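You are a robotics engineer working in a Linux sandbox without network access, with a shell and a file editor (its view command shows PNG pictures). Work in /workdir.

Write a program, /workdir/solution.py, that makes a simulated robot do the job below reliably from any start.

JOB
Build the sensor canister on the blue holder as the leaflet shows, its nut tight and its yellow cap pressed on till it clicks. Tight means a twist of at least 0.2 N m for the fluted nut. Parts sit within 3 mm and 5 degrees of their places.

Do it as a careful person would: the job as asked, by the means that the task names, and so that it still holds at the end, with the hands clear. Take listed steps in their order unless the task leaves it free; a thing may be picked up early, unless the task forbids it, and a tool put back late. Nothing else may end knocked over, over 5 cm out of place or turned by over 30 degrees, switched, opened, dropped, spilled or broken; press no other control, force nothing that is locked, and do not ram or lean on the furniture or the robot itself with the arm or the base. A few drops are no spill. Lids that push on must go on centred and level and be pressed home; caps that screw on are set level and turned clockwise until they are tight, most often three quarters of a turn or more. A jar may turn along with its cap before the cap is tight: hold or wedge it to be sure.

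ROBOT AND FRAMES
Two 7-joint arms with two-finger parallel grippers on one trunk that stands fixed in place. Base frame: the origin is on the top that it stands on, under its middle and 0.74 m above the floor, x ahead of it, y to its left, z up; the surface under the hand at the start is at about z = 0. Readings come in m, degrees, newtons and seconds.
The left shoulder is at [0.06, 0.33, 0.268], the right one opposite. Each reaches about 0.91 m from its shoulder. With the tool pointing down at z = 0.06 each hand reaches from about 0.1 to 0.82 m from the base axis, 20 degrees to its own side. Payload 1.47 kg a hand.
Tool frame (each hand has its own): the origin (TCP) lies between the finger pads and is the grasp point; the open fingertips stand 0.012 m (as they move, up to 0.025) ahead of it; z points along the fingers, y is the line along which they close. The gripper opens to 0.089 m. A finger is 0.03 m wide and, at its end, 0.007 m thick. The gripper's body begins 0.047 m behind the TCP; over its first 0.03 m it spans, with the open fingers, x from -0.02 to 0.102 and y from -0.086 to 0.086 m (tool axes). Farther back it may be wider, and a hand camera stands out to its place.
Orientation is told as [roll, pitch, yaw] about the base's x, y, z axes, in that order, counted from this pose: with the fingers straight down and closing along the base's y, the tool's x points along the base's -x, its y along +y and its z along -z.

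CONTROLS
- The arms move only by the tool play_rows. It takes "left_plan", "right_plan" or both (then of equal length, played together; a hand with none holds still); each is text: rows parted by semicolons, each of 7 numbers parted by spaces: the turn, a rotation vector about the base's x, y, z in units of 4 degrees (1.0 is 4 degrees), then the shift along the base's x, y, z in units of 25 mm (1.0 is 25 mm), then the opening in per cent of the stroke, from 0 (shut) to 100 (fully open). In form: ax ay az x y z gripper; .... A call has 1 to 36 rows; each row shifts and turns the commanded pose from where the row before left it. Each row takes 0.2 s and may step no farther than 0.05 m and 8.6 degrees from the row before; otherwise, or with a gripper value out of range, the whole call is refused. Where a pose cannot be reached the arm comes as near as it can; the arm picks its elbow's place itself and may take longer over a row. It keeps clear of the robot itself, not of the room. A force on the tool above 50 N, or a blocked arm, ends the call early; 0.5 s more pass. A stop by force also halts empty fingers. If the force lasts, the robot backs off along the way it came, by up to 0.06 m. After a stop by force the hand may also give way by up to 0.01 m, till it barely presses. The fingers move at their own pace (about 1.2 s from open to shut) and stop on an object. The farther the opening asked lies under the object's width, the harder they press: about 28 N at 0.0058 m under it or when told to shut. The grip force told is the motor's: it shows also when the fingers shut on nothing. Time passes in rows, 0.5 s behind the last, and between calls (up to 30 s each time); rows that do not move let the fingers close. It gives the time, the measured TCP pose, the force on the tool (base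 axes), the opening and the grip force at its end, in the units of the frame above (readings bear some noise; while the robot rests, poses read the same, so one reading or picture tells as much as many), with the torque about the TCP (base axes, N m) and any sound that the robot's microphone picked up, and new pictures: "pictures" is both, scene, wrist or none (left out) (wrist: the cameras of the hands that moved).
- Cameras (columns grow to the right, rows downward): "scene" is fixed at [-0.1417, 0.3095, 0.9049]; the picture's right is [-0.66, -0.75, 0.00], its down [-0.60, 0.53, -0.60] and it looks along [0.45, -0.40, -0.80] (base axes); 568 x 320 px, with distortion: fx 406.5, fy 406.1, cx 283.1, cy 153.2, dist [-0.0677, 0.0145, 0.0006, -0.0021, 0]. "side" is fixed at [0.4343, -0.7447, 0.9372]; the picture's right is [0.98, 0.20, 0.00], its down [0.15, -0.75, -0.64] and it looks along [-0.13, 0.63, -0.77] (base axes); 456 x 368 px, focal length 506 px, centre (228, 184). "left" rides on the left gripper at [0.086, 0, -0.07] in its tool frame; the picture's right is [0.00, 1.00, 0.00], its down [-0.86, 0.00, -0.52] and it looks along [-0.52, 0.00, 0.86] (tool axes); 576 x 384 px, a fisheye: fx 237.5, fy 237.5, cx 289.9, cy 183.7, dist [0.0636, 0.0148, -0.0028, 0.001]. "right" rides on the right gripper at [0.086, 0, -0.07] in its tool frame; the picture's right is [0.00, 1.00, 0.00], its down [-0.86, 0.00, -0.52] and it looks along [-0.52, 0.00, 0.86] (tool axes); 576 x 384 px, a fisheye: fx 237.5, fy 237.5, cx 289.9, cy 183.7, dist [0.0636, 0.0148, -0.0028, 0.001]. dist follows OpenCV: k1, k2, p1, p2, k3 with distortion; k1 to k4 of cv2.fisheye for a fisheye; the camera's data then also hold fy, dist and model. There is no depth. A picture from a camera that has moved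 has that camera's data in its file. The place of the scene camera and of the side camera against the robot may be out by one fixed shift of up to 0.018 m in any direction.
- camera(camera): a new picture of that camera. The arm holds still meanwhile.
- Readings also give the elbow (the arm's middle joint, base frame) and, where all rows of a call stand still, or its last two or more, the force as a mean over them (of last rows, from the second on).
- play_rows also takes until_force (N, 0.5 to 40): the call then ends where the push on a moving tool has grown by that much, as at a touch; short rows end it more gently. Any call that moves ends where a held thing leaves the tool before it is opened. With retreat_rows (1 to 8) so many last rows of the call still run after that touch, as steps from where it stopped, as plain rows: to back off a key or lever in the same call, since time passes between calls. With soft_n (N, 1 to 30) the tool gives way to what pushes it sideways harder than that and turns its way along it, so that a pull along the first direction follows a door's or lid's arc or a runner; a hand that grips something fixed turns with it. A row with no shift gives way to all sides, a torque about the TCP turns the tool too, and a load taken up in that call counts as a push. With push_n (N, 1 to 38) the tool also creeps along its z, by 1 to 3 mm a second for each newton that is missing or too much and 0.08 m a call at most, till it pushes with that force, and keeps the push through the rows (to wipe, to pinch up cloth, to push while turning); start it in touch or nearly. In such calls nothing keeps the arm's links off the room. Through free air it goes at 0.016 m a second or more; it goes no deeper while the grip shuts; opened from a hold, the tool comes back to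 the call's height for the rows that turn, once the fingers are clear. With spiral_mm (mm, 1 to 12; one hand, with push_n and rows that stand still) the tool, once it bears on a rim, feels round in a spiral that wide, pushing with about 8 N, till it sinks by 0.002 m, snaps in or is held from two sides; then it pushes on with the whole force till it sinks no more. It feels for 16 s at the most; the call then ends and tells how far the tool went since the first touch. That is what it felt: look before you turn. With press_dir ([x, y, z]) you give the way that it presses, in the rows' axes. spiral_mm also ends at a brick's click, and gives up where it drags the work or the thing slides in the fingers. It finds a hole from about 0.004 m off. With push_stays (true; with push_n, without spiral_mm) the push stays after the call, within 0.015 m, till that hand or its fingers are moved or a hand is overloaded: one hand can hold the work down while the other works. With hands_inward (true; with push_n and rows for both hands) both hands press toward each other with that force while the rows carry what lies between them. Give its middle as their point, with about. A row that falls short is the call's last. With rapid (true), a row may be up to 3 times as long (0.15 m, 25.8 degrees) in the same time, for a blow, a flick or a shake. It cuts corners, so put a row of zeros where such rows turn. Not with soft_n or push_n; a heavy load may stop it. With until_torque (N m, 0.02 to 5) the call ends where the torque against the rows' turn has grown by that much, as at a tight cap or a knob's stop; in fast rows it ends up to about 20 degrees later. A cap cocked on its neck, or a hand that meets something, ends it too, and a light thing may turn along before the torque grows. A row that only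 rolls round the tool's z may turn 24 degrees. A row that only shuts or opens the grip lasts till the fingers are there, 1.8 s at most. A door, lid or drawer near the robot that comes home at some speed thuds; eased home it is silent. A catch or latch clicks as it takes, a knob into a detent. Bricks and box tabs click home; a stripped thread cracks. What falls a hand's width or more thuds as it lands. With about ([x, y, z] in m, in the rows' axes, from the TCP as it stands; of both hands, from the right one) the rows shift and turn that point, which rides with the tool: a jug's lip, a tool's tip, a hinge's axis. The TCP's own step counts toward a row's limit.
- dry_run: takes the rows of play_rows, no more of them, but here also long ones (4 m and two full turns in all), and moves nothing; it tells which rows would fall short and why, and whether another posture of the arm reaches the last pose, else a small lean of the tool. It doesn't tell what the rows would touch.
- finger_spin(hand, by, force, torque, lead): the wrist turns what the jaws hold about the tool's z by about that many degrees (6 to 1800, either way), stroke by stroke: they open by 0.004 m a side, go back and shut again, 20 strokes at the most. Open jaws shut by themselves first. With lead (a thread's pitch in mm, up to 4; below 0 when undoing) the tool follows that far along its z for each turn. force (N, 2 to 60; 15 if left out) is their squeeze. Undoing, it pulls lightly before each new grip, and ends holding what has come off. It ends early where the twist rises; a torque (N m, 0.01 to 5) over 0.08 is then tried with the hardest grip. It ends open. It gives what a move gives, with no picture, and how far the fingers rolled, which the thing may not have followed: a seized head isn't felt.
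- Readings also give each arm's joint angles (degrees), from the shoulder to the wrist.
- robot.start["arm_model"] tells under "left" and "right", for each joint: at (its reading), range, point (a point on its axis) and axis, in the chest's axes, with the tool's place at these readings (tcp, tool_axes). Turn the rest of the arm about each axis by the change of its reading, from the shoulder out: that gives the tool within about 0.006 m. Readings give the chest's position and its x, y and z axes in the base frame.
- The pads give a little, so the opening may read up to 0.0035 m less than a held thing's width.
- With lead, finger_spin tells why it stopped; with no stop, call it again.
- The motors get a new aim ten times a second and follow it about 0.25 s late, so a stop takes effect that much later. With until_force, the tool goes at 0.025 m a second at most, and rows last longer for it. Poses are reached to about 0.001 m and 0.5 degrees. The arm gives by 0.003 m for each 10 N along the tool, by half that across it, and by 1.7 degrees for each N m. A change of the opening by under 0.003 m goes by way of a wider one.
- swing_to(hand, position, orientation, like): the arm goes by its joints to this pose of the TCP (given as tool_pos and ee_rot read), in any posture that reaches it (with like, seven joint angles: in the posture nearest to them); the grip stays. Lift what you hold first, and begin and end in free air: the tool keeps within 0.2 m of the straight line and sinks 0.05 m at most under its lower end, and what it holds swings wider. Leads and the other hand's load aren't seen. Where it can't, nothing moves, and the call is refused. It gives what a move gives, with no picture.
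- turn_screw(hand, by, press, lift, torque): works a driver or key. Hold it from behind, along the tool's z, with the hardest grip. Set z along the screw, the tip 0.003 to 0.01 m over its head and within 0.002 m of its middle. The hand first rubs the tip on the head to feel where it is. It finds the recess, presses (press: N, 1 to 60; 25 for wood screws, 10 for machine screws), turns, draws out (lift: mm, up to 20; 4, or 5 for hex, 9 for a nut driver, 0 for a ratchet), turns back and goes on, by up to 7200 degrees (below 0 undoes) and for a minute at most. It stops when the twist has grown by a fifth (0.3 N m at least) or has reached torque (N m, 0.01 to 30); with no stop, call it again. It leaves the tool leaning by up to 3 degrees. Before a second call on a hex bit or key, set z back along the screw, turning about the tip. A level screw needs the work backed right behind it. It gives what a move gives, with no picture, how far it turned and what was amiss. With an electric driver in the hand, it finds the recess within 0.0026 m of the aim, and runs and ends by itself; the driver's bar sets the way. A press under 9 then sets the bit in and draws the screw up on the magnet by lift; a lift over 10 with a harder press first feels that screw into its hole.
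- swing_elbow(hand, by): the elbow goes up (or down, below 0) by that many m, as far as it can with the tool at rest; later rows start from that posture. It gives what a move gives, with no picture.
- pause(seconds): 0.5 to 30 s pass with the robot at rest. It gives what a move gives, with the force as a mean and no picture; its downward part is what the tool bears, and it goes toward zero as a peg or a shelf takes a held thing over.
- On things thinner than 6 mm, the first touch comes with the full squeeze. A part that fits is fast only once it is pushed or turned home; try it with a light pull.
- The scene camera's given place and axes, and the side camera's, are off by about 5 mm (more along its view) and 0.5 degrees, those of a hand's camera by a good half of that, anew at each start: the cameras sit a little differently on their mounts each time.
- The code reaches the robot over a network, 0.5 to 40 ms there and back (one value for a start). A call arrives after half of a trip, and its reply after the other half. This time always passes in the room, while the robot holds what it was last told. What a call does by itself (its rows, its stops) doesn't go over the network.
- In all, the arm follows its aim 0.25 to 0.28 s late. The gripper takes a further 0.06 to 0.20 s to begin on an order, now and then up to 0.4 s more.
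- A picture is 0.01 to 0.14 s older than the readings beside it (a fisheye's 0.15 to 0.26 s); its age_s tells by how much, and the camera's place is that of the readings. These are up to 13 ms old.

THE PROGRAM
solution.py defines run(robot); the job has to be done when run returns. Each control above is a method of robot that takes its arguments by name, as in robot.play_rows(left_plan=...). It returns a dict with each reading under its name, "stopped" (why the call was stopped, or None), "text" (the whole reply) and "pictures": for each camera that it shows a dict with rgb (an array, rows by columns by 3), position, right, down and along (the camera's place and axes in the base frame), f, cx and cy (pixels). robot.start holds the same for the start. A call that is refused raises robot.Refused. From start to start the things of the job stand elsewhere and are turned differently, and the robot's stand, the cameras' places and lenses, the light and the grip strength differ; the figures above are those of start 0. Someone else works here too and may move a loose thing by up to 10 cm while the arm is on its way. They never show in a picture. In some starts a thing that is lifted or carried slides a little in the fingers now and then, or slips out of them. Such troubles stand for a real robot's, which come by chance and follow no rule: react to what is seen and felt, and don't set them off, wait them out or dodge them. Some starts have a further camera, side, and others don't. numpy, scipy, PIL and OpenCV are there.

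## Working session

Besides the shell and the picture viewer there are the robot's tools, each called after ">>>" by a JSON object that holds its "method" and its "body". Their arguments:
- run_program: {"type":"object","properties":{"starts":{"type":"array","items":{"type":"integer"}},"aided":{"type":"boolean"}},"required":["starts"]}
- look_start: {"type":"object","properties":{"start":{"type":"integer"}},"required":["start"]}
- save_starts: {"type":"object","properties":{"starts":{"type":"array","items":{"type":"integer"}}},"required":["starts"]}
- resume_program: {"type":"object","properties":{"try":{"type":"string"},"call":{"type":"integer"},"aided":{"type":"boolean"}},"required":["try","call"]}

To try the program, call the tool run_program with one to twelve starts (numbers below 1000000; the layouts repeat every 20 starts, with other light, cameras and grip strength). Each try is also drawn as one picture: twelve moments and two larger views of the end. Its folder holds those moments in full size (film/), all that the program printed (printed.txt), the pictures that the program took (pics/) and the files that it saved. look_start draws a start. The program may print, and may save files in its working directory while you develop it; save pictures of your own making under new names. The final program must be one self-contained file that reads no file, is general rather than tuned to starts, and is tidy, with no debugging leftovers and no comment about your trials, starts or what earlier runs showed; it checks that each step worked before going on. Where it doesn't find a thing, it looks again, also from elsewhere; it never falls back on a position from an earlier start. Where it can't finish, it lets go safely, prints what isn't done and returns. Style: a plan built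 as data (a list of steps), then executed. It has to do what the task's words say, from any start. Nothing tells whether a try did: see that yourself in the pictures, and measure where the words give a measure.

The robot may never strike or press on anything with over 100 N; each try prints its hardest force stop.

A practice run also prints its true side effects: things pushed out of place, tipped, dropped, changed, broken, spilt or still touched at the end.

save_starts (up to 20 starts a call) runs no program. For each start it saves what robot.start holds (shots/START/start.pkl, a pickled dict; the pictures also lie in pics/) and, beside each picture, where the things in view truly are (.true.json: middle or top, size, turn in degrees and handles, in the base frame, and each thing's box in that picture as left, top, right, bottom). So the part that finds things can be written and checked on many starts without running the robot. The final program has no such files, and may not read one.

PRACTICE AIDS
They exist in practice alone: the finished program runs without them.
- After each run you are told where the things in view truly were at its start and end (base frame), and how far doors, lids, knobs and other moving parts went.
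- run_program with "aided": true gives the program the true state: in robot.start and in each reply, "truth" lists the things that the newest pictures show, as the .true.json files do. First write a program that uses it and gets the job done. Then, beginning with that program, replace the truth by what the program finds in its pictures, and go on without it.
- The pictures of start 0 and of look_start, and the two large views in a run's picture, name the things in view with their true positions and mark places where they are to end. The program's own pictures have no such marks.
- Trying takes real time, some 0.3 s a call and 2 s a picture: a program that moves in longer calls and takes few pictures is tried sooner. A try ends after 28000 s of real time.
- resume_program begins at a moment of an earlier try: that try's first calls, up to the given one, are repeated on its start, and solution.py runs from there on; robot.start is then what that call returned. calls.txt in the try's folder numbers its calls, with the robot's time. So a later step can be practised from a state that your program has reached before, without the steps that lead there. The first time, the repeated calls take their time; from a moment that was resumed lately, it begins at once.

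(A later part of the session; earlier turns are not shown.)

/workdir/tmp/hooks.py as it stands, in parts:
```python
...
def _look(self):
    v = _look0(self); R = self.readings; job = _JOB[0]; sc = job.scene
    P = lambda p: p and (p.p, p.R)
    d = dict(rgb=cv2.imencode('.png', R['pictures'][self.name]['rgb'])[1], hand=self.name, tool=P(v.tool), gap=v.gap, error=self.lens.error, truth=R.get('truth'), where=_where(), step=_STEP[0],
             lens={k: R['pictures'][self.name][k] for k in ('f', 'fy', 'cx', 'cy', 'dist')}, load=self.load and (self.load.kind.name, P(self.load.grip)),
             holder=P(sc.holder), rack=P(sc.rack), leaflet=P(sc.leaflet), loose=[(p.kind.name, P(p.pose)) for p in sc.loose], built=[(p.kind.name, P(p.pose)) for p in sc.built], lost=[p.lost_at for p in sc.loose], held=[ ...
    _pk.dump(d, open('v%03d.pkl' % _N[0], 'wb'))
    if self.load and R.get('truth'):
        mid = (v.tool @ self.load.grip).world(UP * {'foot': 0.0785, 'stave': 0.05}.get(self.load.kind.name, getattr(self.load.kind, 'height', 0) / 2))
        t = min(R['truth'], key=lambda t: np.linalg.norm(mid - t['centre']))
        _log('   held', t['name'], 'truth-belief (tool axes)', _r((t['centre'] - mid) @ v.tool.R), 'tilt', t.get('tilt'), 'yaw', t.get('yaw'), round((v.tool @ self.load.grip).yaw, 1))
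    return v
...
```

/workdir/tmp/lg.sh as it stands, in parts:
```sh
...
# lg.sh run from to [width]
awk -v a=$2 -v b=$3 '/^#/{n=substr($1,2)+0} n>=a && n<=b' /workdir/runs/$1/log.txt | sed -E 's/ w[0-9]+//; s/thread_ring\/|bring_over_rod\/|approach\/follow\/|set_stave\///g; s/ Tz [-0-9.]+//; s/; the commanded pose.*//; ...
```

```bash
cd /workdir; sed -n 106,270p runs/028_start48/log.txt | grep -v 'looks_at\|look_round\|presence' | sed -E 's/ w[0-9]+//; s/ Tz [-0-9.]+//; s/ err .* F / F /; s/the force on the tool changed by as much as was asked/TOUCH/; s/truth-belief \(tool axes\)/T-B/' | cut -c1-230; sed -n 236,253p runs/028_start48/log.txt | sed -E 's/ w[0-9]+//; s/ Tz [-0-9.]+//; s/ err .* F / F /' | cut -c1-200
```

```text
== thread on the spacer cpu 12
   STRAYS spacer reach 280 cpu 5 1
   FOUND spacer  s 0.33 382.8 3.5 8.0 lean 63.7 x -0.02 0.44 -0.90 z 0.02 0.90 0.44 [('logger board', '-2.8 62.5 -2.0', 0, -149.0)]
   STRAYS spacer reach 20 cpu 1 2
   FOUND spacer  s 0.27 358.2 20.4 9.2 lean 70.0 x -0.02 0.34 -0.94 z 0.02 0.94 0.34 [('logger board', '21.8 45.6 -3.2', 0, -149.0)]
   FOUND spacer  s 0.26 397.9 -2.8 11.8 lean 77.4 x 0.01 0.30 -0.95 z 0.71 0.67 0.22 [('ballast disc', '-40.9 -47.2 28.2', 0, 9.0)]
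   GRASP spacer right tilt -8 open 36 at 358.2 20.4 9.2 lean 70
#97 t187.1 r take/approach p 354.3 -500.3 299.9 F -0.2 0.8 0.4 gap 35.9 J -29 -27 -1 131 -0 76 1
#98 t188.6 l take/approach/make_way/move p 383.8 24.1 221.0 F 0.1 0.0 -0.5 gap 89.0 J 39 -4 4 123 0 61 -49
#99 t190.7 l take/approach/make_way/swing p 423.3 540.4 299.8 F 0.0 0.6 -0.2 gap 89.0 J -30 -11 -0 117 0 74 0
#100 t193.1 r take/approach/swing p 358.0 35.0 219.7 F -0.4 -0.4 0.4 gap 35.9 J 53 6 0 110 -5 70 -34
#101 t193.9 r take p 358.2 34.5 219.9 F -0.5 -0.2 0.6 gap 35.9 J 53 6 0 111 -5 70 -34
!! Trouble('the spacer is no longer where it was')
== thread on the spacer cpu 19
   STRAYS spacer reach 280 cpu 5 2
   FOUND spacer  s 0.33 403.4 -24.4 10.6 lean 65.8 x 0.41 0.00 -0.91 z 0.91 0.00 0.41 [('ballast disc', '-46.4 -25.6 29.4', 0, 9.0)]
   FOUND spacer  s 0.30 282.1 63.5 11.9 lean 84.1 x -0.01 0.10 -0.99 z -0.19 0.98 0.10 [('ballast disc', '-6.1 -23.5 -5.9', 0, 109.0)]
   STRAYS spacer reach 20 cpu 0 0
   STRAYS spacer reach 20 cpu 0 0
   STRAYS spacer reach 625 cpu 20 6
   FOUND spacer  s 0.55 518.4 -603.4 11.9 lean 89.1 x 0.01 -0.00 -1.00 z 1.00 -0.03 0.01 [('force stave', '-66.4 293.4 42.1', 0, -90.0)]
   FOUND spacer  s 0.54 528.0 -594.8 12.5 lean 94.5 x 0.08 0.00 -1.00 z -0.99 0.15 -0.08 [('canister lid', '64.0 288.8 -0.5', 0, -29.0)]
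   STRAYS spacer reach 20 cpu 0 1
   FOUND spacer  s 0.56 526.8 -592.3 11.9 lean 90.3 x 0.00 -0.00 -1.00 z -0.98 0.20 -0.00 [('thread cap', '-219.8 -110.7 100.1', 0, -90.0)]
   GRASP spacer right tilt 0 open 38 at 526.8 -592.3 11.9 lean 90
#152 t308.8 r take/approach p 477.9 -602.4 335.0 F 0.2 -0.2 -0.3 gap 37.8 J -20 4 -13 95 1 81 148
#153 t309.8 r take/approach/swing p 515.0 -590.3 330.0 F 0.2 -0.7 0.3 gap 37.8 J -28 9 -2 89 -0 82 161
#154 t310.6 r take p 514.8 -590.1 329.8 F -0.1 0.2 0.2 gap 37.8 J -28 9 -2 89 0 82 161
#155 t313.4 r take/move p 513.0 -593.2 68.1 F 0.1 0.6 -0.7 gap 37.8 J -28 23 -3 115 1 42 150
#156 t314.1 r take p 513.2 -593.3 68.5 F -0.1 0.1 -1.5 gap 37.8 J -28 23 -3 115 1 42 150
!! Trouble('the spacer is no longer where it was')
#157 t316.1 r free_hands/move p 512.6 -592.5 220.0 F 0.5 -0.1 -0.1 gap 37.8 J -26 11 -4 105 1 64 150
== thread on the spacer cpu 47
   STRAYS spacer reach 280 cpu 5 5
   FOUND spacer  s 0.55 524.8 -873.0 6.2 lean 77.1 x 0.22 -0.02 -0.97 z 0.97 0.01 0.22 [('leaflet', '90.2 143.0 126.8', 0, -90.0)]
   FOUND spacer  s 0.51 525.0 -721.5 19.3 lean 77.8 x -0.21 -0.01 -0.98 z -0.97 0.10 0.21 [('leaflet', '90.0 -8.5 113.7', 0, -90.0)]
   STRAYS spacer reach 20 cpu 0 1
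   FOUND spacer  s 0.70 523.8 -884.6 12.0 lean 88.9 x 0.02 -0.00 -1.00 z 1.00 -0.01 0.02 [('thread cap', '-216.8 127.6 100.0', 0, -90.0)]
#169 t350.1 r shove_out/reach/approach p 433.4 -831.6 235.0 F 0.5 -0.1 0.3 gap 0.0 J -52 32 -1 72 1 76 -29
#170 t350.8 r shove_out/reach/approach/move p 434.0 -831.6 249.3 F 0.5 0.2 -1.0 gap 0.0 J -52 32 -1 70 1 78 -29
#171 t353.5 r shove_out/reach/approach/swing p 498.9 -888.2 249.9 F -0.2 -0.8 -0.4 gap 0.0 J -47 35 -0 71 -19 57 -129
#172 t355.6 r shove_out/reach/move p 499.0 -888.3 57.1 F -0.4 0.1 0.5 gap 0.0 J -46 48 -3 82 -24 34 -120
#173 t358.9 r shove_out/feel p 498.5 -888.3 29.6 F 0.1 0.4 0.2 gap 0.0 J -46 50 -4 82 -24 32 -119
#174 t361.4 r shove_out/feel p 533.6 -887.8 29.7 F -1.2 0.1 1.2 gap 0.0 J -44 55 -3 73 -23 36 -118 stopped in row 9 (right hand): TOUCH; the commanded pose now lies on the row's line, as far along as the tool got
#175 t363.5 r shove_out/move p 529.6 -888.3 220.5 F 0.2 0.1 -0.3 gap 0.0 J -46 42 0 65 -20 57 -127
!! Trouble('the spacer lay where no hand could pinch it')
== thread on the spacer cpu 56
   STRAYS spacer reach 280 cpu 1 4
   FOUND spacer  s 0.82 546.7 -729.0 12.0 lean 86.9 x -0.06 -0.01 -1.00 z -0.99 0.11 0.05 [('leaflet', '90.3 2.0 121.0', 0, -85.0)]
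   FOUND spacer  s 0.77 557.5 -873.2 12.0 lean 90.0 x 0.00 0.00 -1.00 z 1.00 0.08 0.00 [('leaflet', '79.5 146.2 121.0', 0, -85.0)]
   STRAYS spacer reach 20 cpu 1 2
   FOUND spacer  s 0.69 546.7 -741.8 11.8 lean 88.4 x 0.03 0.00 -1.00 z 1.00 -0.03 0.03 [('thread cap', '-239.7 38.8 100.2', 0, -90.0)]
   FOUND spacer  s 0.30 561.5 -721.3 19.5 lean 106.9 x 0.30 0.03 -0.95 z -0.94 0.19 -0.29 [('thread cap', '-254.5 18.3 92.5', 0, -90.0)]
   GRASP spacer right tilt 0 open 38 at 546.7 -741.8 11.8 lean 88
#187 t388.4 r take/approach p 447.6 -718.6 234.9 F 0.2 1.0 -0.7 gap 37.5 J -46 15 1 97 -0 68 -39
!! Trouble('the right arm finds no way')
== thread on the spacer cpu 66
   GRASP spacer right tilt 0 open 38 at 546.7 -741.8 11.8 lean 88
!! Trouble('the right arm finds no way')
== thread on the spacer cpu 72
   GRASP spacer right tilt 0 open 38 at 546.7 -741.8 11.8 lean 88
!! Trouble('the right arm finds no way')
== thread on the spacer cpu 79
   GRASP spacer right tilt 0 open 38 at 546.7 -741.8 11.8 lean 88
!! Trouble('the right arm finds no way')
#188 t414.1 l let_go/move p 265.8 201.5 346.4 F 0.6 -0.6 0.6 gap 89.0 J 31 -55 0 142 1 84 -1
#189 t415.2 r let_go/move p 447.1 -717.5 289.5 F -0.1 -0.1 0.3 gap 37.5 J -46 14 1 90 -0 77 -39
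#178 t371.2 r loose_parts/search/looks_at/reach/approach/swing p 515.8 -797.8 290.3 F -0.1 -0.2 0.4 gap 88.9 J -45 43 -2 46 2 92 14
#179 t371.9 r loose_parts/search/looks_at p 515.7 -797.8 289.8 F -0.5 -0.5 -0.3 gap 88.9 J -45 43 -2 45 2 92 14
   STRAYS spacer reach 280 cpu 1 4
   FOUND spacer  s 0.82 546.7 -729.0 12.0 lean 86.9 x -0.06 -0.01 -1.00 z -0.99 0.11 0.05 [('leaflet', '90.3 2.0 121.0', 0, -85.0)]
   FOUND spacer  s 0.77 557.5 -873.2 12.0 lean 90.0 x 0.00 0.00 -1.00 z 1.00 0.08 0.00 [('leaflet', '79.5 146.2 121.0', 0, -85.0)]
#180 t377.1 r loose_parts/search/inspect/looks_at/reach/approach/swing p 507.1 -725.3 335.2 F -0.3 -0.3 -0.1 gap 88.9 J -39 27 -4 64 2 90 144
#181 t377.8 r loose_parts/search/inspect/looks_at p 507.1 -725.3 335.2 F -0.4 0.3 -0.7 gap 88.9 J -39 27 -4 64 2 90 144
#182 t380.4 r loose_parts/search/inspect/looks_at/reach/approach/swing p 548.8 -709.5 334.9 F -0.5 -0.1 0.6 gap 88.9 J -39 33 2 53 -1 93 59
#183 t381.1 r loose_parts/search/inspect/looks_at p 549.3 -709.2 334.8 F 0.2 -0.6 0.3 gap 88.9 J -39 34 2 53 -1 94 59
#184 t383.9 r loose_parts/search/inspect/looks_at/reach/approach/swing p 447.5 -718.0 289.9 F -0.2 -0.3 -0.6 gap 88.9 J -46 14 1 89 -0 77 -39
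#185 t385.0 r loose_parts/search/inspect/looks_at/reach/move p 448.1 -718.6 234.9 F 0.7 -0.6 0.1 gap 88.9 J -46 15 1 97 -0 68 -39
#186 t385.7 r loose_parts/search/inspect/looks_at p 447.6 -718.6 234.9 F -0.9 0.4 -0.3 gap 88.9 J -46 15 1 97 -0 68 -39
   STRAYS spacer reach 20 cpu 1 2
   FOUND spacer  s 0.69 546.7 -741.8 11.8 lean 88.4 x 0.03 0.00 -1.00 z 1.00 -0.03 0.03 [('thread cap', '-239.7 38.8 100.2', 0, -90.0)]
   FOUND spacer  s 0.30 561.5 -721.3 19.5 lean 106.9 x 0.30 0.03 -0.95 z -0.94 0.19 -0.29 [('thread cap', '-254.5 18.3 92.5', 0, -90.0)]
   GRASP spacer right tilt 0 open 38 at 546.7 -741.8 11.8 lean 88
#187 t388.4 r take/approach p 447.6 -718.6 234.9 F 0.2 1.0 -0.7 gap 37.5 J -46 15 1 97 -0 68 -39
!! Trouble('the right arm finds no way')
```

```bash
cd /workdir; cat src/f_space.py src/h_pilot.py
```

```text
# ---------------------------------------------------------------- free space

MAP_LOW, MAP_STEP, MAP_SHAPE = vec(-0.3, -0.95), 0.002, (640, 880)
BALL = unit(np.array([p for p in grid(*[[-1.0, 0, 1]] * 3).reshape(-1, 3) if p.any()]))


def map_cells(points):
    return np.round((points[..., :2] - MAP_LOW) / MAP_STEP).astype(np.int32)


def heights_under(heights, points):
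    cells = map_cells(points).clip(0, np.subtract(MAP_SHAPE, 1))
    return heights[cells[..., 0], cells[..., 1]]


def height_map(blocks):
    """The heights of convex blocks, each given by points on it."""
    heights = np.zeros(MAP_SHAPE, np.float32)
    for points in sorted(blocks, key=lambda b: b[:, 2].max()):
        cv2.fillConvexPoly(heights, cv2.convexHull(map_cells(points)[:, ::-1].copy()), points[:, 2].max())
    return heights


@lru_cache(32)
def hand_skin(gap_mm, spacing):
    """Points on the hand's surface, in the tool frame."""
    faces = []
    for low, high in hand_boxes(gap_mm * MM):
        points = grid(*(np.linspace(a, b, int((b - a) / spacing) + 2) for a, b in zip(low, high)))
        outer = np.ones(points.shape[:3], bool)
        outer[1:-1, 1:-1, 1:-1] = False
        faces.append(points[outer])
    return np.vstack(faces)


class Space:
    """What stands in the room, as a map of heights: straight above a free pose all is free."""

    def __init__(self, heights):
        self.heights, self.grown = heights, {}

    def clears(self, points, margin):
        """Whether the points keep the margin beside things, and 3 mm less above them."""
        if margin not in self.grown:
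            size = 2 * round(margin / MAP_STEP) + 1
            self.grown[margin] = cv2.dilate(self.heights + np.float32(margin - 0.003) * (self.heights > 0),
                                            cv2.getStructuringElement(cv2.MORPH_ELLIPSE, (size, size)))
        return bool((points[:, 2] > heights_under(self.grown[margin], points)).all())

    def clears_hand(self, tool, gap, margin):
        return self.clears(tool.world(hand_skin(round(gap / MM), 0.005 + margin / 2)), margin)

    def clears_stroke(self, first, last):
        """Whether the shut hand gets straight from one pose to the other."""
        return all(self.clears_hand(Pose(point, first.R), 0, 0.003) for point in np.linspace(first.p, last.p, 9))

    def clears_links(self, balls, other_balls):
        """Whether an arm keeps off the room and off the other arm; off its own column it keeps by itself."""
        gaps = np.linalg.norm(balls[:, None, :3] - other_balls[:, :3], axis=-1) - balls[:, 3:] - other_balls[:, 3]
        skin = (balls[4:-2, None, :3] + balls[4:-2, None, 3:] * BALL).reshape(-1, 3)
        return gaps.min() > 0 and self.clears(skin[flat_distance(skin, balls[0, :3]) > 0.097], 0.024)


BARE_TABLE = Space(height_map([]))


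# ---------------------------------------------------------------- planning moves

TRAVEL_HEIGHTS = (0.22, 0.25, 0.29, 0.33, 0.38, 0.43)
YAWS = range(0, 360, 15)
TILTS = (0, -8, 8, -16, 16, -24, 24, -32, 32)
BITES = [(0.002 / bite + abs(tilt) / 16, tilt, depth)
         for tilt, depth in product(TILTS, (0.010, 0.007, 0.0045, 0.0023, 0.0013, -0.001))
         for bite in [depth + 0.008 * np.sin(np.radians(abs(tilt)))] if bite > 0.001]
MEETING_PLACES = list(product((0.45, 0.39, 0.33), (0, -0.1, 0.1, -0.2, 0.2)))
STAND_OFF = 0.12
TOO_COSTLY = 16
NOTHING = np.array([[0, 0, 9.0, 0]])
Grasp = namedtuple('Grasp', 'arm tool opening part_pose')


def raised(pose, height):
    return pose.shifted(UP * max(0.0, height - pose.p[2]))


def levels_above(pose):
    return [raised(pose, height) for height in sorted({max(height, pose.p[2]) for height in TRAVEL_HEIGHTS})]


def top_pinches(kind, pose):
    """Ways to pinch a standing round part: their cost, and the tool's pose with the fingers' lower corners low."""
    room = kind.height - kind.pinch
    for tilt, offset in product(TILTS, (0,) if kind is FOOT else (0, -0.007, 0.007, -0.010, 0.010)):
        rise = (0.015 + np.sign(tilt) * offset) * np.sin(np.radians(abs(tilt)))
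        if room - rise < 0.004:
            continue
        cost = 0.6 * (tilt != 0) + abs(tilt) / 16 + (offset / 0.01) ** 2 + rise / room + 3 * (room - rise < 0.005)
        depth = 0.015 * (kind is FOOT and tilt != 0)
        for yaw in YAWS:
            rotation = attitude(yaw, tilt)
            place = UP * (kind.pinch + rise + depth) - rotation @ vec(offset, 0, tip_reach(kind.width) - depth)
            yield cost, pose @ Pose(place, rotation)


def side_pinches(kind, pose):
    """Ways to pinch a lying round part across its axis such that the hand can set it upright."""
    heights = {0.12: 0, 0.11: 0.3, 0.13: 0.8} if kind is FOOT else {kind.pinch + 0.015: 0, kind.pinch + 0.005: 1}
    for side, height, (cost, tilt, depth) in product((0, 180), heights, BITES):
        rotation, final_tilt = attitude(bearing(pose.R[:, 2]) + side, tilt), tilt + (pose.lean if side else -pose.lean)
        if -35 < final_tilt < 100:
            place = pose.world(UP * height) - rotation @ vec(0, 0, tip_reach(kind.width) - depth)
            yield cost + abs(final_tilt) / 90 + heights[height], Pose(place, rotation)


def stave_pinches(pose):
    """Ways to pinch a fallen stave such that its upper end stays free for the other hand."""
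    heights = {0.015: 0, 0.005: 0.5, 0.03: 0.5, 0.045: 1.2}
    for side, height, (cost, tilt, depth) in product((0, 180), heights, BITES):
        rotation = attitude(bearing(pose.R[:, 2]) + side, tilt)
        tool = Pose(pose.world(UP * height) - rotation @ vec(0, 0, tip_reach(STAVE_WIDTH) - depth), rotation)
        ends = tool.local(pose.world([0 * UP, STAVE.height * UP]))
        if ends[1, 2] > 0 and ends[0, 2] > -0.02:
            yield cost + heights[height] + 0.5 * (ends[1, 0] > 0), tool


def pinches(part):
    """The width between the fingers, and ways to pinch the part: their cost, the tool's pose, and the part's
    pose, for a stave counted from either end."""
    kind, pose = part.kind, part.pose
    if kind is STAVE:
        return STAVE_WIDTH, [(*way, end) for end in (pose, other_end(kind, pose)) for way in stave_pinches(end)]
    if part.on_its_head:
        kind, pose = kind.upside_down(), other_end(kind, pose)
    return kind.width, [(*way, part.pose) for way in (top_pinches if pose.lean < 50 else side_pinches)(kind, pose)]


def strokes(part, shift):
    """Ways for the shut fingertips to shift a part, from behind or else by its top: cost, first and last pose."""
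    points, ahead = np.vstack(part.blocks()), unit(shift)
    rear = ((part.middle - points) @ ahead).max()
    behind = vec(*part.middle[:2], points[:, 2].min() + 0.003) - ahead * (rear + 0.02)
    top = part.middle + UP * (np.ptp(points[:, 2]) / 2 - 0.004)
    contacts = (0, behind, 0.012), (3, top, 0)
    for (cost, point, run_up), swivel, tilt in product(contacts, range(0, 360, 30), (0, -24, 24, -44, 44)):
        rotation = attitude(bearing(shift) + swivel, tilt)
        tool = Pose(point - rotation @ vec(-0.015 * np.sign(tilt), 0, tip_reach(0)), rotation)
        yield cost + abs(tilt) / 24 + bool(swivel % 90), tool, tool.shifted(shift + ahead * run_up)


def stave_hands():
    """The tool's poses in a stave's frame that hold it by a top corner, leaning 30 degrees along its width."""
    for side in (1, -1):
        rotation = attitude(90 * side, -30)
        corner = vec(0, -0.0046 * side, STAVE.height - 0.014)
        yield Pose(corner - rotation @ vec(0.015, 0, tip_reach(STAVE.width)), rotation)


def crosswise_hands(part):
    """The tool's poses in a part's frame that take it by its top from a hand that holds it by its underside."""
    kind = part.kind
    height = max(kind.pinch, kind.under + 0.0015) + tip_reach(kind.width)
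    return [Pose(UP * height, attitude(bearing(part.grip.R[1]) + side)) for side in (0, 180)]


def repetition(part, arm, tool):
    """The cost of a grasp that is like those that have failed on this part."""
    return sum(0.7 + 2 * (np.linalg.norm(turn_between(grasp.tool.R, tool.R)) < 25)
               for grasp in part.tried if grasp.arm is arm)


class Pilot:
    """Chooses postures and ways that keep both arms off the room and off each other."""

    def __init__(self, arms, scene):
        self.arms, self.scene, self.active = arms, scene, arms[-1]

    def other(self, arm):
        return self.arms[1 - self.arms.index(arm)]

    # ------------------------------------------------------------ choosing poses

    def posture(self, arm, tool, space):
        """Joint angles that reach the pose with the links in the clear, or None."""
        joints = arm.chain.solve(tool)
        x, y, _ = self.other(arm).chain.shoulder
        post = np.array([(x, y, z, 0.07) for z in np.arange(0.05, 0.55, 0.05)])
        return joints if joints is not None and space.clears_links(arm.chain.links(joints)[1], post) else None

    def nearness(self, arm, joints):
        """By how much the hand is nearer to the other arm's column than it is free to be."""
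        tool, points, _ = arm.chain.forward(joints)
        hand = np.vstack([points[[4, 6]], tool.world([[0, 0, -0.1], [0, 0, 0], [0.09, 0, -0.085]])])
        distances = np.hypot(flat_distance(hand, self.other(arm).chain.shoulder), (hand[:, 2] - 0.3).clip(0))
        return max(0, (vec(0.23, 0.23, 0.23, 0.20, 0.19) - distances).max())

    def strain(self, arm, joints):
        """The cost of a stretched or folded elbow and of a hand that is near the other arm's column."""
        nearness = self.nearness(arm, joints)
        return max(0, abs(joints[3] - 125) - 40) / 40 + nearness / 0.012 + TOO_COSTLY * (nearness > 0.045)

    def choose(self, options, space):
        """The best option (cost, arm, tool poses, anything) that is in reach, or None.

        To the cost come a change of arms, long swings and strained postures."""
        best, lowest, postures = None, TOO_COSTLY, {}
        for option in sorted(options, key=lambda option: option[0]):
            cost, arm, tools = option[:3]
            cost, before = cost + 0.5 * (arm is not self.active), arm.joints
            for tool in tools:
                key = arm.name, tool.p.tobytes(), tool.R.tobytes()
                if cost < lowest - 0.1 and key not in postures:
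                    postures[key] = self.posture(arm, tool, space)
                joints = postures.get(key)
                if joints is None:
                    break
                cost, before = cost + self.strain(arm, joints) + np.abs(joints - before).max() / 500, joints
            else:
                if cost < lowest:
                    best, lowest = option, cost
        return best

    @staticmethod
    def squeeze(space, tool, width):
        """The cost of the hand's nearness to things at this pose and the opening to use there, or None."""
        fit = None
        for cost, room, margin in ((2.5, 0.008, 0.003), (0.7, 0.012, 0.006), (0, 0.014, 0.012)):
            if not space.clears_hand(tool, width + room, margin):
                break
            fit = cost, width + room
        return fit

    def grasp(self, part):
        """The best grasp for a round part or for a stave that has fallen, or None."""
        width, ways = pinches(part)
        for clutter in (True, False):
            space, options = self.scene.space([part], clutter), []
            for cost, tool, pose in ways:
                fit = self.squeeze(space, tool, width)
                sight = np.linspace(part.middle + UP * 0.015, (tool @ CAMERA_MOUNT).p + UP * 0.03, 30)
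                cost += 0.8 * (not space.clears(sight, 0.008))
                tools = [tool, raised(tool, TRAVEL_HEIGHTS[1])]
                options += [(cost + fit[0] + repetition(part, arm, tool), arm, tools, fit[1], pose)
                            for arm in self.arms if fit and 0.1 < flat_distance(tool.p, arm.chain.shoulder) < 0.78]
            best = self.choose(options, space)
            if best:
                return Grasp(best[1], best[2][0], *best[3:])
        return None

    def shove(self, part):
        """An arm, and the poses between which its shut fingertips move the part to where it can be pinched."""
        points, (width, ways) = np.vstack(part.blocks()), pinches(part)
        core = 0.8 * points + 0.2 * (part.middle + UP * np.ptp(points[:, 2]) / 2)
        tools = [tool for _, tool, _ in ways if BARE_TABLE.clears_hand(tool, width + 0.012, 0.009)]
        for clutter, margin in ((True, 0.009), (True, 0.006), (False, 0.003)):
            space = self.scene.space([part], clutter)
            for length, azimuth in product(np.arange(0.03, 0.2, 0.02), range(0, 360, 10)):
                shift = about_z(bearing(part.pose.R[:, 2]) + azimuth) @ vec(length, 0, 0)
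                if not (all(space.clears(core + share * shift, 0) for share in np.linspace(0.1, 1, 9))
                        and any(space.clears_hand(tool.shifted(shift), width + 0.012, margin) for tool in tools)):
                    continue
                best = self.choose([(cost, arm, [first, last, raised(first, TRAVEL_HEIGHTS[1])])
                                    for cost, first, last in strokes(part, shift) if space.clears_stroke(first, last)
                                    for arm in self.arms], space)
                if best:
                    return best[1], *best[2][:2]
        raise Trouble(f'no hand can get at the {part.kind.name}')

    def grasp_stave(self, staves, seats):
        """The farthest standing stave that can be brought to one of the seats, the grasp for it and that seat."""
        def order(stave):
            return len(stave.tried), -min(flat_distance(stave.pose.p, arm.chain.shoulder) for arm in self.arms)

        for stave in sorted(staves, key=order):
            space, options = self.scene.space([stave], clutter=False), []
            for hand in stave_hands():
                tool = stave.pose @ hand
                fit = self.squeeze(space, tool, STAVE.width + 0.015)
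                for arm, seat in product(self.arms, seats if fit else ()):
                    tools = [tool, raised(tool, TRAVEL_HEIGHTS[1]), seat @ hand, raised(seat @ hand, TRAVEL_HEIGHTS[2])]
                    options.append((fit[0] + repetition(stave, arm, tool), arm, tools, fit[1], seat))
            best = self.choose(options, space)
            if best:
                return stave, Grasp(best[1], best[2][0], best[3], stave.pose), best[4]
        raise Trouble('no hand can get at a stave')

    def best_seat(self, arm, seats, space, margin=0.003):
        """Of these poses for the held part, the one that the arm reaches best."""
        options = [(0, arm, [tool, raised(tool, TRAVEL_HEIGHTS[2])], seat) for seat in seats
                   for tool in [arm.placing(seat)] if space.clears_hand(tool, arm.gap + 0.01, margin)]
        best = self.choose(options, space)
        if not best:
            raise Trouble(f'the {arm.load.kind.name} cannot be set down in this grip')
        return best[3]

    def free_spot(self, arm):
        """A pose for the held part on the bare table near the holder: upright if the grip allows, else as it lay."""
        def remoteness(spot):
            return abs(flat_distance(spot, self.scene.holder.p) - 0.2) + 0.3 * flat_distance(spot, arm.chain.shoulder)

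        space, part = self.scene.space(), arm.load
        spots = grid(np.arange(0.2, 0.56, 0.04), np.arange(-0.56, 0.4, 0.04), [0.0]).reshape(-1, 3)
        spots = sorted((spot for spot in spots if space.clears(spot[None] + UP * MM, 0.05)), key=remoteness)
        for rotation, first in product((np.eye(3), part.pose.R), range(0, len(spots), 10)):
            poses = [resting(part.kind, about_z(yaw) @ rotation, spot)
                     for spot in spots[first:first + 10] for yaw in YAWS[::2]]
            with suppress(Trouble):
                return self.best_seat(arm, poses, space, 0.012)
        raise Trouble(f'there is no room to put the {part.kind.name} down')

    def meeting(self, giver, hands):
        """A pose in free air for the held part, and one of these poses in its frame for the other arm's tool."""
        def can_advance(arm, goal):
            first, last = (self.posture(arm, tool, space) if space.clears_hand(tool, STROKE, 0.03) else None
                           for tool in (goal.backed(STAND_OFF), goal))
            return first is not None and last is not None and np.abs(last - first).max() < 60

        space, taker, held = self.scene.space(), self.other(giver), giver.load.grip.inverse()
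        across, options = giver.chain.shoulder - taker.chain.shoulder, []
        for hand in hands:
            palms = held.backed(0.1).p - hand.backed(0.1).p
            level = Rotation.align_vectors([across], [palms])[0].as_matrix()
            for (x, y), swivel, roll in product(MEETING_PLACES, (0, -20, 20, -40, 40), range(0, 360, 30)):
                rotation = about_z(swivel) @ turn(unit(across) * roll) @ level
                pose = Pose(vec(x, y, 0.36), rotation)
                upward = sum((rotation @ tool.R)[2] @ vec(-0.2, 0, 1) for tool in (held, hand))
                cost = upward - 20 * np.linalg.norm(palms) - 3 * x + 3 * abs(y) + abs(swivel) / 100
                options.append((cost, pose, hand))
        for _, pose, hand in sorted(options, key=lambda option: option[0]):
            if can_advance(giver, pose @ held) and can_advance(taker, pose @ hand):
                return pose, hand
        raise Trouble('there is no room for the hands to meet')

    def hands_for(self, arm, seats):
        """Those of the holds on a stave with which the arm reaches one of the seats."""
        space = self.scene.space(clutter=False)
        return [hand for hand in stave_hands() if self.choose(
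            [(0, arm, [seat @ hand, raised(seat @ hand, TRAVEL_HEIGHTS[2])]) for seat in seats], space)]

    def viewpoint(self, place, azimuth, height):
        """An arm and the tool's pose for a look down on the place from about this side and height, or None."""
        space, options = self.scene.space(), []
        for swivel, aside, rise in product((0, -25, 25), (0.04, -0.02, -0.1), (0, 0.05, 0.1, 0.2)):
            point = vec(*place[:2], height + rise) + about_z(azimuth + swivel) @ vec(aside, 0, 0)
            tool = Pose(point, attitude(azimuth + swivel + 180))
            if space.clears_hand(tool, STROKE, 0.03):
                options += [(abs(swivel) / 80 + 8 * (rise - aside), arm, [tool]) for arm in self.arms]
        best = self.choose(options, space)
        return best and (best[1], best[2][0])

    # ------------------------------------------------------------ getting there

    def sweep(self, arm, first, last, space, avoid):
        """The balls that the arm sweeps between two postures, or None if it would come too near something."""
        hand = hand_skin(round(max(arm.gap, arm.opening) / MM), 0.012)
        if arm.load:
            hand = np.vstack([hand, arm.load.grip.world(np.vstack(arm.load.kind.blocks()))])
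        count = int(np.abs((last - first) * (2, 2, 1, 2, 1, 1, 0.5)).max() / 4) + 2
        swept, off, nearest = [], False, max(self.nearness(arm, first), self.nearness(arm, last)) + 0.015
        for index, joints in enumerate(np.linspace(first, last, count)):
            tool, balls = arm.chain.links(joints)
            margin = 0.02 if 5 < index < count - 6 else 0.004
            clear = space.clears_links(balls, avoid)
            if (off and not clear or self.nearness(arm, joints) > nearest
                    or not space.clears(tool.world(hand) - UP * (0.023 - margin), margin)):
                return None
            off |= clear
            swept.append(balls)
        return np.vstack(swept) if off else None

    def way(self, arm, goal, space, avoid=NOTHING, origin=None):
        """The lowest swing from above the hand, or above an origin (pose, joints), to above goal:
        both ends, the last joints and the balls swept."""
        tool, joints = origin or (arm.aim, arm.joints)
        starts = [(pose, arm.chain.solve(pose, joints)) for pose in levels_above(tool)]
        ends = [(pose, arm.chain.solve(pose)) for pose in levels_above(goal)]
        pairs = sorted(product(starts, ends), key=lambda pair: sum(pose.p[2] ** 2 for pose, _ in pair))
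        for (start, first), (end, last) in pairs:
            swept = None if first is None or last is None else self.sweep(arm, first, last, space, avoid)
            if swept is not None:
                return start, end, last, swept
        return None

    @staticmethod
    def follow(arm, start, end, joints):
        if start.p[2] > arm.aim.p[2] + 0.002:
            arm.move(start)
        arm.swing(end, joints)

    def parks(self, arm, space):
        """Roomy poses round the arm's own base, each with its joint angles."""
        for azimuth, radius in product(range(-75, 76, 15), (0.27, 0.34, 0.42)):
            point = arm.chain.shoulder * (1, 1, 0) + about_z(azimuth) @ vec(radius, 0, 0.3)
            tool = Pose(point, attitude(azimuth + 180))
            joints = self.posture(arm, tool, space)
            if joints is not None and space.clears_hand(tool, arm.gap, 0.02):
                yield tool, joints

    def make_way(self, arm, needed, space):
        """Parks the arm away from the balls that the other one needs, unless it is so already."""
        def room(joints):
            balls = arm.chain.links(joints)[1][3:]
            return (np.linalg.norm(balls[:, None, :3] - needed[:, :3], axis=-1) - balls[:, 3:] - needed[:, 3]).min()

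        if room(arm.joints) > 0.085:
            return
        other = self.other(arm)
        for tool, joints in sorted(self.parks(arm, space), key=lambda park: -room(park[1])):
            if 0 < room(arm.joints) > room(joints) - 0.005:
                return
            way = self.way(arm, tool, space, other.chain.links(other.joints)[1])
            if way:
                return self.follow(arm, *way[:3])
        raise Trouble(f'the {arm.name} arm cannot make way')

    def approach(self, arm, goal, opening=None, detour=True):
        """Brings the hand to a free pose straight above goal; empty fingers take the opening on the way.

        The other arm makes way, unless it holds a part."""
        if opening is not None:
            arm.opening = opening
            if abs(arm.gap - opening) > 0.015:
                arm.play([arm.aim])
        space, final, other = self.scene.space(), arm.chain.solve(goal), self.other(arm)
        avoid = other.chain.links(other.joints)[1] + (0, 0, 0, 0.05) if other.load else NOTHING
        way = final is not None and self.way(arm, goal, space, avoid)
        if not way and final is not None and detour:
            halfway = (arm.joints + final) / 2
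            stops = sorted(self.parks(arm, space), key=lambda park: abs(park[1] - halfway)[0] / 4 - park[1][3])
            for stop in stops:
                if self.way(arm, goal, space, avoid, stop) and self.way(arm, stop[0], space, avoid):
                    self.approach(arm, stop[0], detour=False)
                    return self.approach(arm, goal, detour=False)
        if not way:
            raise Trouble(f'the {arm.name} arm finds no way')
        if not other.load:
            self.make_way(other, np.vstack([way[3], arm.chain.links(final)[1]]), space)
        self.follow(arm, *way[:3])
        self.active = arm

    def reach(self, arm, goal, opening=None):
        """Brings the hand to a free pose."""
        self.approach(arm, goal, opening)
        if arm.aim.p[2] > goal.p[2] + 0.01:
            arm.move(goal)
```

```bash
cd /workdir; cat src/d_find.py
```

```text
# ---------------------------------------------------------------- finding things

def work_area(step, z=0.0):
    return grid(np.arange(-0.05, 0.8, step), np.arange(-0.8, 0.55, step), [z])[:, :, 0]


def colour_votes(views, points, test):
    """Share of the views in which the colour at each point passes the test."""
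    seen = np.array([v.shows(points) for v in views])
    passed = np.array([test(v.colours(points)) for v in views])
    return (passed & seen).sum(0) / (seen.sum(0) + 0.5)


def sight_fingers(views):
    """Shifts one camera's mount until the open fingers appear where they are."""
    views, lens = [v.unmasked() for v in views], views[0].lens
    for reach, step in ((9, 1.0), (1, 0.25)):
        steps = np.arange(-reach, reach + step / 2, step)
        errors = grid(steps, steps, steps).reshape(-1, 3)
        score = sum(edge_support(v, finger_edges(v.tool, None), -errors * MM @ (v.tool @ CAMERA_MOUNT).R.T, 0.3)[0]
                    for v in views[:2])
        lens.correct(lens.error + np.r_[errors[score.argmax()], 0, 0, 0])


def calibrate(views, landmarks):
    """Fits the cameras' mounts to the open fingers and to landmarks (edge model, pose). Returns their poses."""
    lenses = list(dict.fromkeys(v.lens for v in views))
    spread = np.r_[np.tile([5, 5, 5, 0.5, 0.5, 0.5], len(lenses)), np.tile([20, 20, 5], len(landmarks))]
    x = np.concatenate([lens.error for lens in lenses] + [np.zeros(3 * len(landmarks))])

    def poses_of(y):
        for k, lens in enumerate(lenses):
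            lens.correct(y[6 * k:6 * k + 6])
        return [Pose(pose.p + vec(dx, dy, 0) * MM, about_z(yaw) @ pose.R)
                for (_, pose), (dx, dy, yaw) in zip(landmarks, y[6 * len(lenses):].reshape(-1, 3))]

    for reach in (3, 1.5, 1.5):
        poses, sightings = poses_of(x), []
        for view in views:
            shapes = [model(pose, view.camera.p) for (model, _), pose in zip(landmarks, poses)]
            fingers = finger_edges(view.tool, None)
            found = zip(nearest_edges(view, join(*shapes), reach), nearest_edges(view.unmasked(), fingers, reach))
            sightings.append((view, [pose.local(e.points) for pose, e in zip(poses, shapes)], fingers.points,
                              *map(np.concatenate, found)))

        def misses(y):
            at, parts = poses_of(y), [y / spread]
            for view, local_points, finger_points, uv, normals, weights in sightings:
                points = np.concatenate([pose.world(p) for pose, p in zip(at, local_points)] + [finger_points])
                parts.append(((view.project(points) - uv) * normals).sum(1) * weights)
            return np.concatenate(parts)

        x = least_squares(misses, x, loss='soft_l1', f_scale=0.3, x_scale=spread, max_nfev=8).x
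    return poses_of(x)


def coloured_patch(views, test, z, width):
    """Middle of the square of this width on the level z that shows most of a colour, and that share."""
    points = work_area(0.005, z)
    votes = ndimage.uniform_filter(colour_votes(views, points, test) ** 2, int(width / 0.005))
    return points[votes >= 0.9 * votes.max()].mean(0), votes.max()


def find_holder(views):
    """The holder's pose, its x pointing away from the robot, or None."""
    middle, share = coloured_patch(views, is_holder_blue, HOLDER_TOP, 0.065)
    near = best_views(views, middle, 3)
    if share < 0.2 or not near:
        return None
    pose = best_pose(near, holder_edges, Pose.upright(*middle[:2]), range(-72, 108, 6), 0.016, 0.002)
    return pose if match(near, holder_edges, pose)[0] > 0.35 else None


def find_rack(views, holder):
    """The pose of the rack with its six staves, or None."""
    middle, _ = coloured_patch(views, STAVE.has_colour, 0.09, 0.15)
    near = best_views(views, middle, 4)
    if not near:
        return None
    pose = best_pose(near, rack_edges, Pose.upright(*middle[:2], 0, holder.yaw), (0, 90), 0.045, 0.003)
    return pose if match(near, rack_edges, pose)[0] > 0.25 else None


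def find_leaflet(views, holder):
    """The pose of the leaflet that stands behind the holder, or None."""
    def lower_edge(pose, eye):
        return moved(line([0, -0.15, 0], [0, 0.15, 0], 30), pose)

    def slide(model, pose, axis, distances):
        shifts = np.outer(distances, pose.R[:, axis])
        scores = match(views, model, pose, shifts)
        return pose.shifted(shifts[scores.argmax()]), scores.max()

    pose, _ = max((slide(lower_edge, holder @ Pose.upright(0, 0, 0, yaw), 0, np.arange(0.07, 0.3, 0.0015))
                   for yaw in np.arange(-15, 15.1, 0.75)), key=lambda trial: trial[1])
    pose, _ = slide(leaflet_edges, pose, 1, np.arange(-0.25, 0.25, 0.0015))
    pose = best_pose(views, leaflet_edges, pose, [0], 0, 1)
    return pose if match(views, leaflet_edges, pose)[0] > 0.3 else None


def bare_table(view):
    """Mask of the pixels that show the empty table."""
    image = np.log(cv2.GaussianBlur(view.image, (0, 0), 1.0))
    slope = np.hypot(cv2.Sobel(image, -1, 1, 0), cv2.Sobel(image, -1, 0, 1)).max(-1) / 8
    tint = cv2.blur(np.ptp(cv2.blur(image, (3, 3)), axis=-1), (3, 3))
    regions, _ = ndimage.label(ndimage.binary_erosion((slope < 0.03) & (tint < 0.08) & (view.open > 0)))
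    sizes = np.bincount(regions.ravel())
    sizes[0] = 0
    return ndimage.binary_dilation(regions == sizes.argmax()).astype(np.uint8)


def clutter_heights(views, cells, levels):
    """How high things may stand on each cell: up to the first level that a sight of the bare table crosses."""
    masks = [bare_table(v) for v in views]
    heights, hidden = np.zeros(len(cells)), np.arange(len(cells))
    for level, above in zip(levels, levels[1:]):
        points = cells[hidden] + UP * level
        hidden = hidden[sum(sample(mask, v.project(points), cv2.INTER_NEAREST) for v, mask in zip(views, masks)) == 0]
        heights[hidden] = above
    return heights


def top_view(views, low, high, z, step=0.0015):
    """The views' colours on the level z between two corners, the sharpest view counting most."""
    shape = np.ceil((high - low) / step / 8).astype(int) * 8
    coarse = grid(*(low[k] + (np.arange(0, shape[k], 8) + 3.5) * step for k in (0, 1)), [z])[:, :, 0]
    total, weight = np.zeros((*shape, 3), np.float32), np.full((*shape, 1), 1e-9, np.float32)
    for view in views:
        sight = view.camera.p - coarse
        sharpness = np.maximum(sight[..., 2], 0) / np.linalg.norm(sight, axis=-1) ** 3
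        uv, w = (cv2.resize(a.astype(np.float32), tuple(shape[::-1])) for a in (view.project(coarse), sharpness ** 4))
        w = (w * sample(cv2.erode(view.open, None).astype(np.float32), uv))[..., None]
        total += w * sample(view.image, uv)
        weight += w
    return np.log(total / weight + 1e-3)


def edge_directions(log_image, faint):
    """Twice the direction across the edge at each pixel, as complex numbers (rows are the real axis) that are
    short where the edge is faint."""
    gradient = cv2.Sobel(log_image, -1, 0, 1) / 8 + 1j * cv2.Sobel(log_image, -1, 1, 0) / 8
    return (gradient ** 2).sum(-1) / ((np.abs(gradient) ** 2).sum(-1) + faint)


def peaks(score, spacing, least, count):
    """Indices of the highest peaks of a map."""
    cells = np.argwhere((score == ndimage.maximum_filter(score, spacing)) & (score > least))
    return cells[np.argsort(-score[tuple(cells.T)])[:count]]


def round_spots(views, kind, low, high, count, step=0.0015):
    """Places whose top view shows a rim of the kind's size around its colour, best first."""
    image = top_view(views, low, high, kind.body[2], step)
    direction, radius = edge_directions(image, 0.002), kind.radius / step
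    z = grid(*[np.arange(-int(radius) - 3, int(radius) + 4)] * 2) @ [1, 1j]
    band = np.exp(-0.5 * (np.abs(z) - radius) ** 2)
    rim = band / band.sum() * unit(z[..., None].view(float)).view(complex)[..., 0] ** 2
    score = sum(cv2.filter2D(np.float32(part(direction)), -1, np.float32(part(rim))) for part in (np.real, np.imag))
    inside = np.float32((np.abs(z) < radius) & (np.abs(z) >= BORE / step))
    score *= np.sqrt(cv2.filter2D(np.float32(kind.has_colour(image)), -1, inside / inside.sum()).clip(0))
    return [Pose.upright(*(low + cell * step)) for cell in peaks(score, 11, 0.15, count)]


def coarseness(view, point):
    sight = view.camera.p - point
    return np.linalg.norm(sight) ** 3 / max(sight[2], 1e-3)


def best_views(views, point, count):
    """Those views that show the point from near and from above."""
    return sorted((view for view in views if view.shows(point)), key=lambda view: coarseness(view, point))[:count]


def likeness(views, kind, pose):
    """How well (up to 1) the pictures agree with a part of this kind at this pose."""
    face = pose.world(kind.face())
    return match(views, kind.edges, pose)[0] * min(1.0, 1.5 * colour_votes(views, face, kind.has_colour).mean())


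def presence(view, kind, pose):
    """A rating that passes 0.45 where a part is at the pose expected for it, even in the hand's shadow."""
    colour = colour_votes([view], pose.world(kind.face()), kind.has_colour).mean()
    return match([view], kind.edges, pose)[0] + 0.3 * colour


def find_standing(views, kind, low, high):
    """Candidates (likeness, pose) for round parts of this kind that stand on the table between two corners."""
    found = []
    for pose in round_spots(views, kind, low, high, 5):
        near = best_views(views, pose.p + UP * kind.body[2], 4)
        if near:
            pose = best_pose(near, kind.edges, pose, range(0, 60, 5) if kind is FOOT else [0], 0.003, 0.001)
            found.append((likeness(near, kind, pose), pose))
    return found


def resting(kind, rotation, place):
    """The pose in which a part of this orientation has its middle over the place and its lowest point on it."""
    lowest = (np.vstack(kind.blocks()) @ rotation[2]).min()
    return Pose(place - (*(rotation @ kind.middle)[:2], lowest), rotation)


def other_end(kind, pose):
    return pose @ Pose(UP * kind.height, turn([180, 0, 0]))


def body_spots(views, kind, places, count):
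    """Of a grid of places, those over which the views show the body of a round part, flat or on its side."""
    def body_edges(pose, eye):
        return moved(in_sight(drum_edges(*kind.body, pose.local(eye)), pose.local(eye), [kind.body]), pose)

    fields = [edge_directions(np.log(view.image), 0.001) * view.open for view in views]
    fields = [cv2.GaussianBlur(np.float32(np.dstack([field.real, field.imag])), (0, 0), 0.8) for field in fields]
    colour = ndimage.uniform_filter(colour_votes(views, places + UP * kind.radius / 2, kind.has_colour), 5)
    likely, score = (colour > 0.25) & (places[..., 2] < 0.03), np.zeros(colour.shape)
    tiles = grid(*map(np.arange, colour.shape)) // 32 @ [1000, 1]
    for tile in np.unique(tiles[likely]):
        cells = likely & (tiles == tile)
        centre = places[cells].mean(0)
        near = sorted(zip(views, fields), key=lambda pair: coarseness(pair[0], centre))[:4]
        for rotation in [leaning(0, 0), leaning(0, 180)] + [leaning(yaw, 90) for yaw in range(0, 180, 12)]:
            borne, total = 0, 5
            for view, field in near:
                edges = body_edges(resting(kind, rotation, centre), view.camera.p)
                normals = view.edges_in_picture(edges.points, edges.tangents)[1] @ [1j, 1]
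                found = sample(field, view.project(edges.points + (places[cells] - centre)[:, None])) @ [1, 1j]
                borne, total = borne + (found / normals ** 2).real @ edges.weights, total + edges.weights.sum()
            score[cells] = np.maximum(score[cells], borne / total)
    return places[tuple(peaks(score, 7, 0.4 * score.max(), count).T)]


def resting_pose(views, kind, place):
    """The pose of a round part that rests in some way about this place."""
    def likeliest(poses):
        return sorted(poses, key=lambda pose: -evidence(views, kind.edges, pose))

    def fitted(pose):
        return fit_freely(views, kind.edges, pose, pose.world(kind.middle), 0.3, 1)

    rests = [best_shift(views, kind.edges, resting(kind, rotation, place), 0.003, 0.0015)[0]
             for rotation in kind.rests()]
    best = likeliest(map(fitted, likeliest(rests)[:5]))[0]
    if kind is FOOT and best.lean > 50:
        pivot, across = best.world(kind.middle), unit(np.cross(UP, best.R[:, 2]))
        best = likeliest(best.turned(UP * a + across * b, pivot) for a, b in product(range(-6, 7), range(-10, 11)))[0]
        best = fitted(likeliest(best @ Pose.upright(0, 0, 0, roll) for roll in range(0, 60, 6))[0])
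    return best


def find_resting(views, kind, places):
    """Candidates (likeness, pose) for round parts of this kind that rest in any way on a grid of places."""
    found = []
    for place in body_spots(views, kind, places, 6):
        near = best_views(views, place, 4)
        if near:
            pose = resting_pose(near, kind, place)
            found.append((likeness(near, kind, pose), pose))
    return found


def red_lumps(views, low, high, count):
    """Points of the largest lumps that the views agree to be of the staves' colour."""
    step = max(0.003, (high - low).max() / 250)
    points = grid(*(np.arange(a, b, step) for a, b in zip([*low, step], [*high, 0.11])))
    solid, seen = np.ones(points.shape[:3], bool), np.zeros(points.shape[:3], int)
    for view in views:
        coloured = STAVE.has_colour(np.log(view.image))
        verdict = sample(view.open * np.uint8(2 - coloured), view.project(points[solid]), cv2.INTER_NEAREST)
        seen[solid] += verdict == 1
        solid[solid] = verdict < 2
    solid &= seen >= 2
    labels = ndimage.label(ndimage.binary_dilation(solid, iterations=3))[0] * solid
    sizes = np.bincount(labels.ravel())[1:]
    return [points[labels == index + 1] for index in np.argsort(-sizes)[:count] if sizes[index] > 15]


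def pads_in_front(views, pose):
    """Whether a stave at this pose has its dark pads on the side of its x."""
    frontal = np.array([unit(pose.local(view.camera.p) - STAVE.middle)[0] for view in views])
    dark = np.array([1 - STAVE.has_colour(view.colours(pose.world(STAVE_PADS))).mean() for view in views])
    return (dark - 0.5) @ frontal ** 3 > 0


def stave_trials(views, lump):
    """Poses (with their ratings) for a stave that lies along a lump, turned about its length in every way."""
    middle = lump.mean(0)
    axis = np.linalg.svd(lump - middle, full_matrices=False)[2][0]
    along = leaning(bearing(axis), bearing([axis[2], np.hypot(*axis[:2])]))
    return [best_shift(views, STAVE.edges, Pose(middle - rotation @ STAVE.middle, rotation), 0.006, 0.002,
                       np.arange(-0.012, 0.0061, 0.002))
            for roll in range(0, 360, 15) for rotation in [along @ about_z(roll)]]


def fit_stave(views, pose):
    """Refines a stave's pose, with its pads on the right side and its origin at its lower end."""
    middle = pose.world(STAVE.middle)
    pose = fit_freely(views, STAVE.edges, pose, middle, 5, 10)
    if not pads_in_front(views, pose):
        pose = fit_freely(views, STAVE.edges, pose @ Pose.upright(0, 0, 0, 180), middle, 5, 10)
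    return other_end(STAVE, pose) if pose.lean > 90 else pose


def find_staves(views, low, high):
    """Candidates (likeness, pose) for staves that rest in any way between two corners."""
    found = []
    for lump in red_lumps(views, low, high, 5):
        near, (levels, sizes) = best_views(views, lump.mean(0), 3), np.unique(lump[:, 2], return_counts=True)
        widest_layer = lump[lump[:, 2] == levels[sizes.argmax()]]
        for points in (lump, widest_layer) if near else ():
            trials = sorted(stave_trials(near, points), key=lambda trial: -trial[1])
            poses = [fit_stave(near, pose) for pose, _ in trials[:3]]
            found += [(likeness(near, STAVE, pose), pose) for pose in poses]
    return found


def fit_held_stave(view, pose):
    """The pose of a stave that hangs from the fingers, corrected for how it sits and leans between them."""
    def pose_of(x):
        return pose.turned(pose.R[:, 1] * x[1], pose.world(UP * 0.09)).shifted((pose.R[:, 0] * x[0] + UP * x[2]) * MM)
    return pose_of(fit_edges([view], STAVE.edges, pose_of, vec(1, 1, 3), (3, 1.5)) * (1, 1, 0))
```

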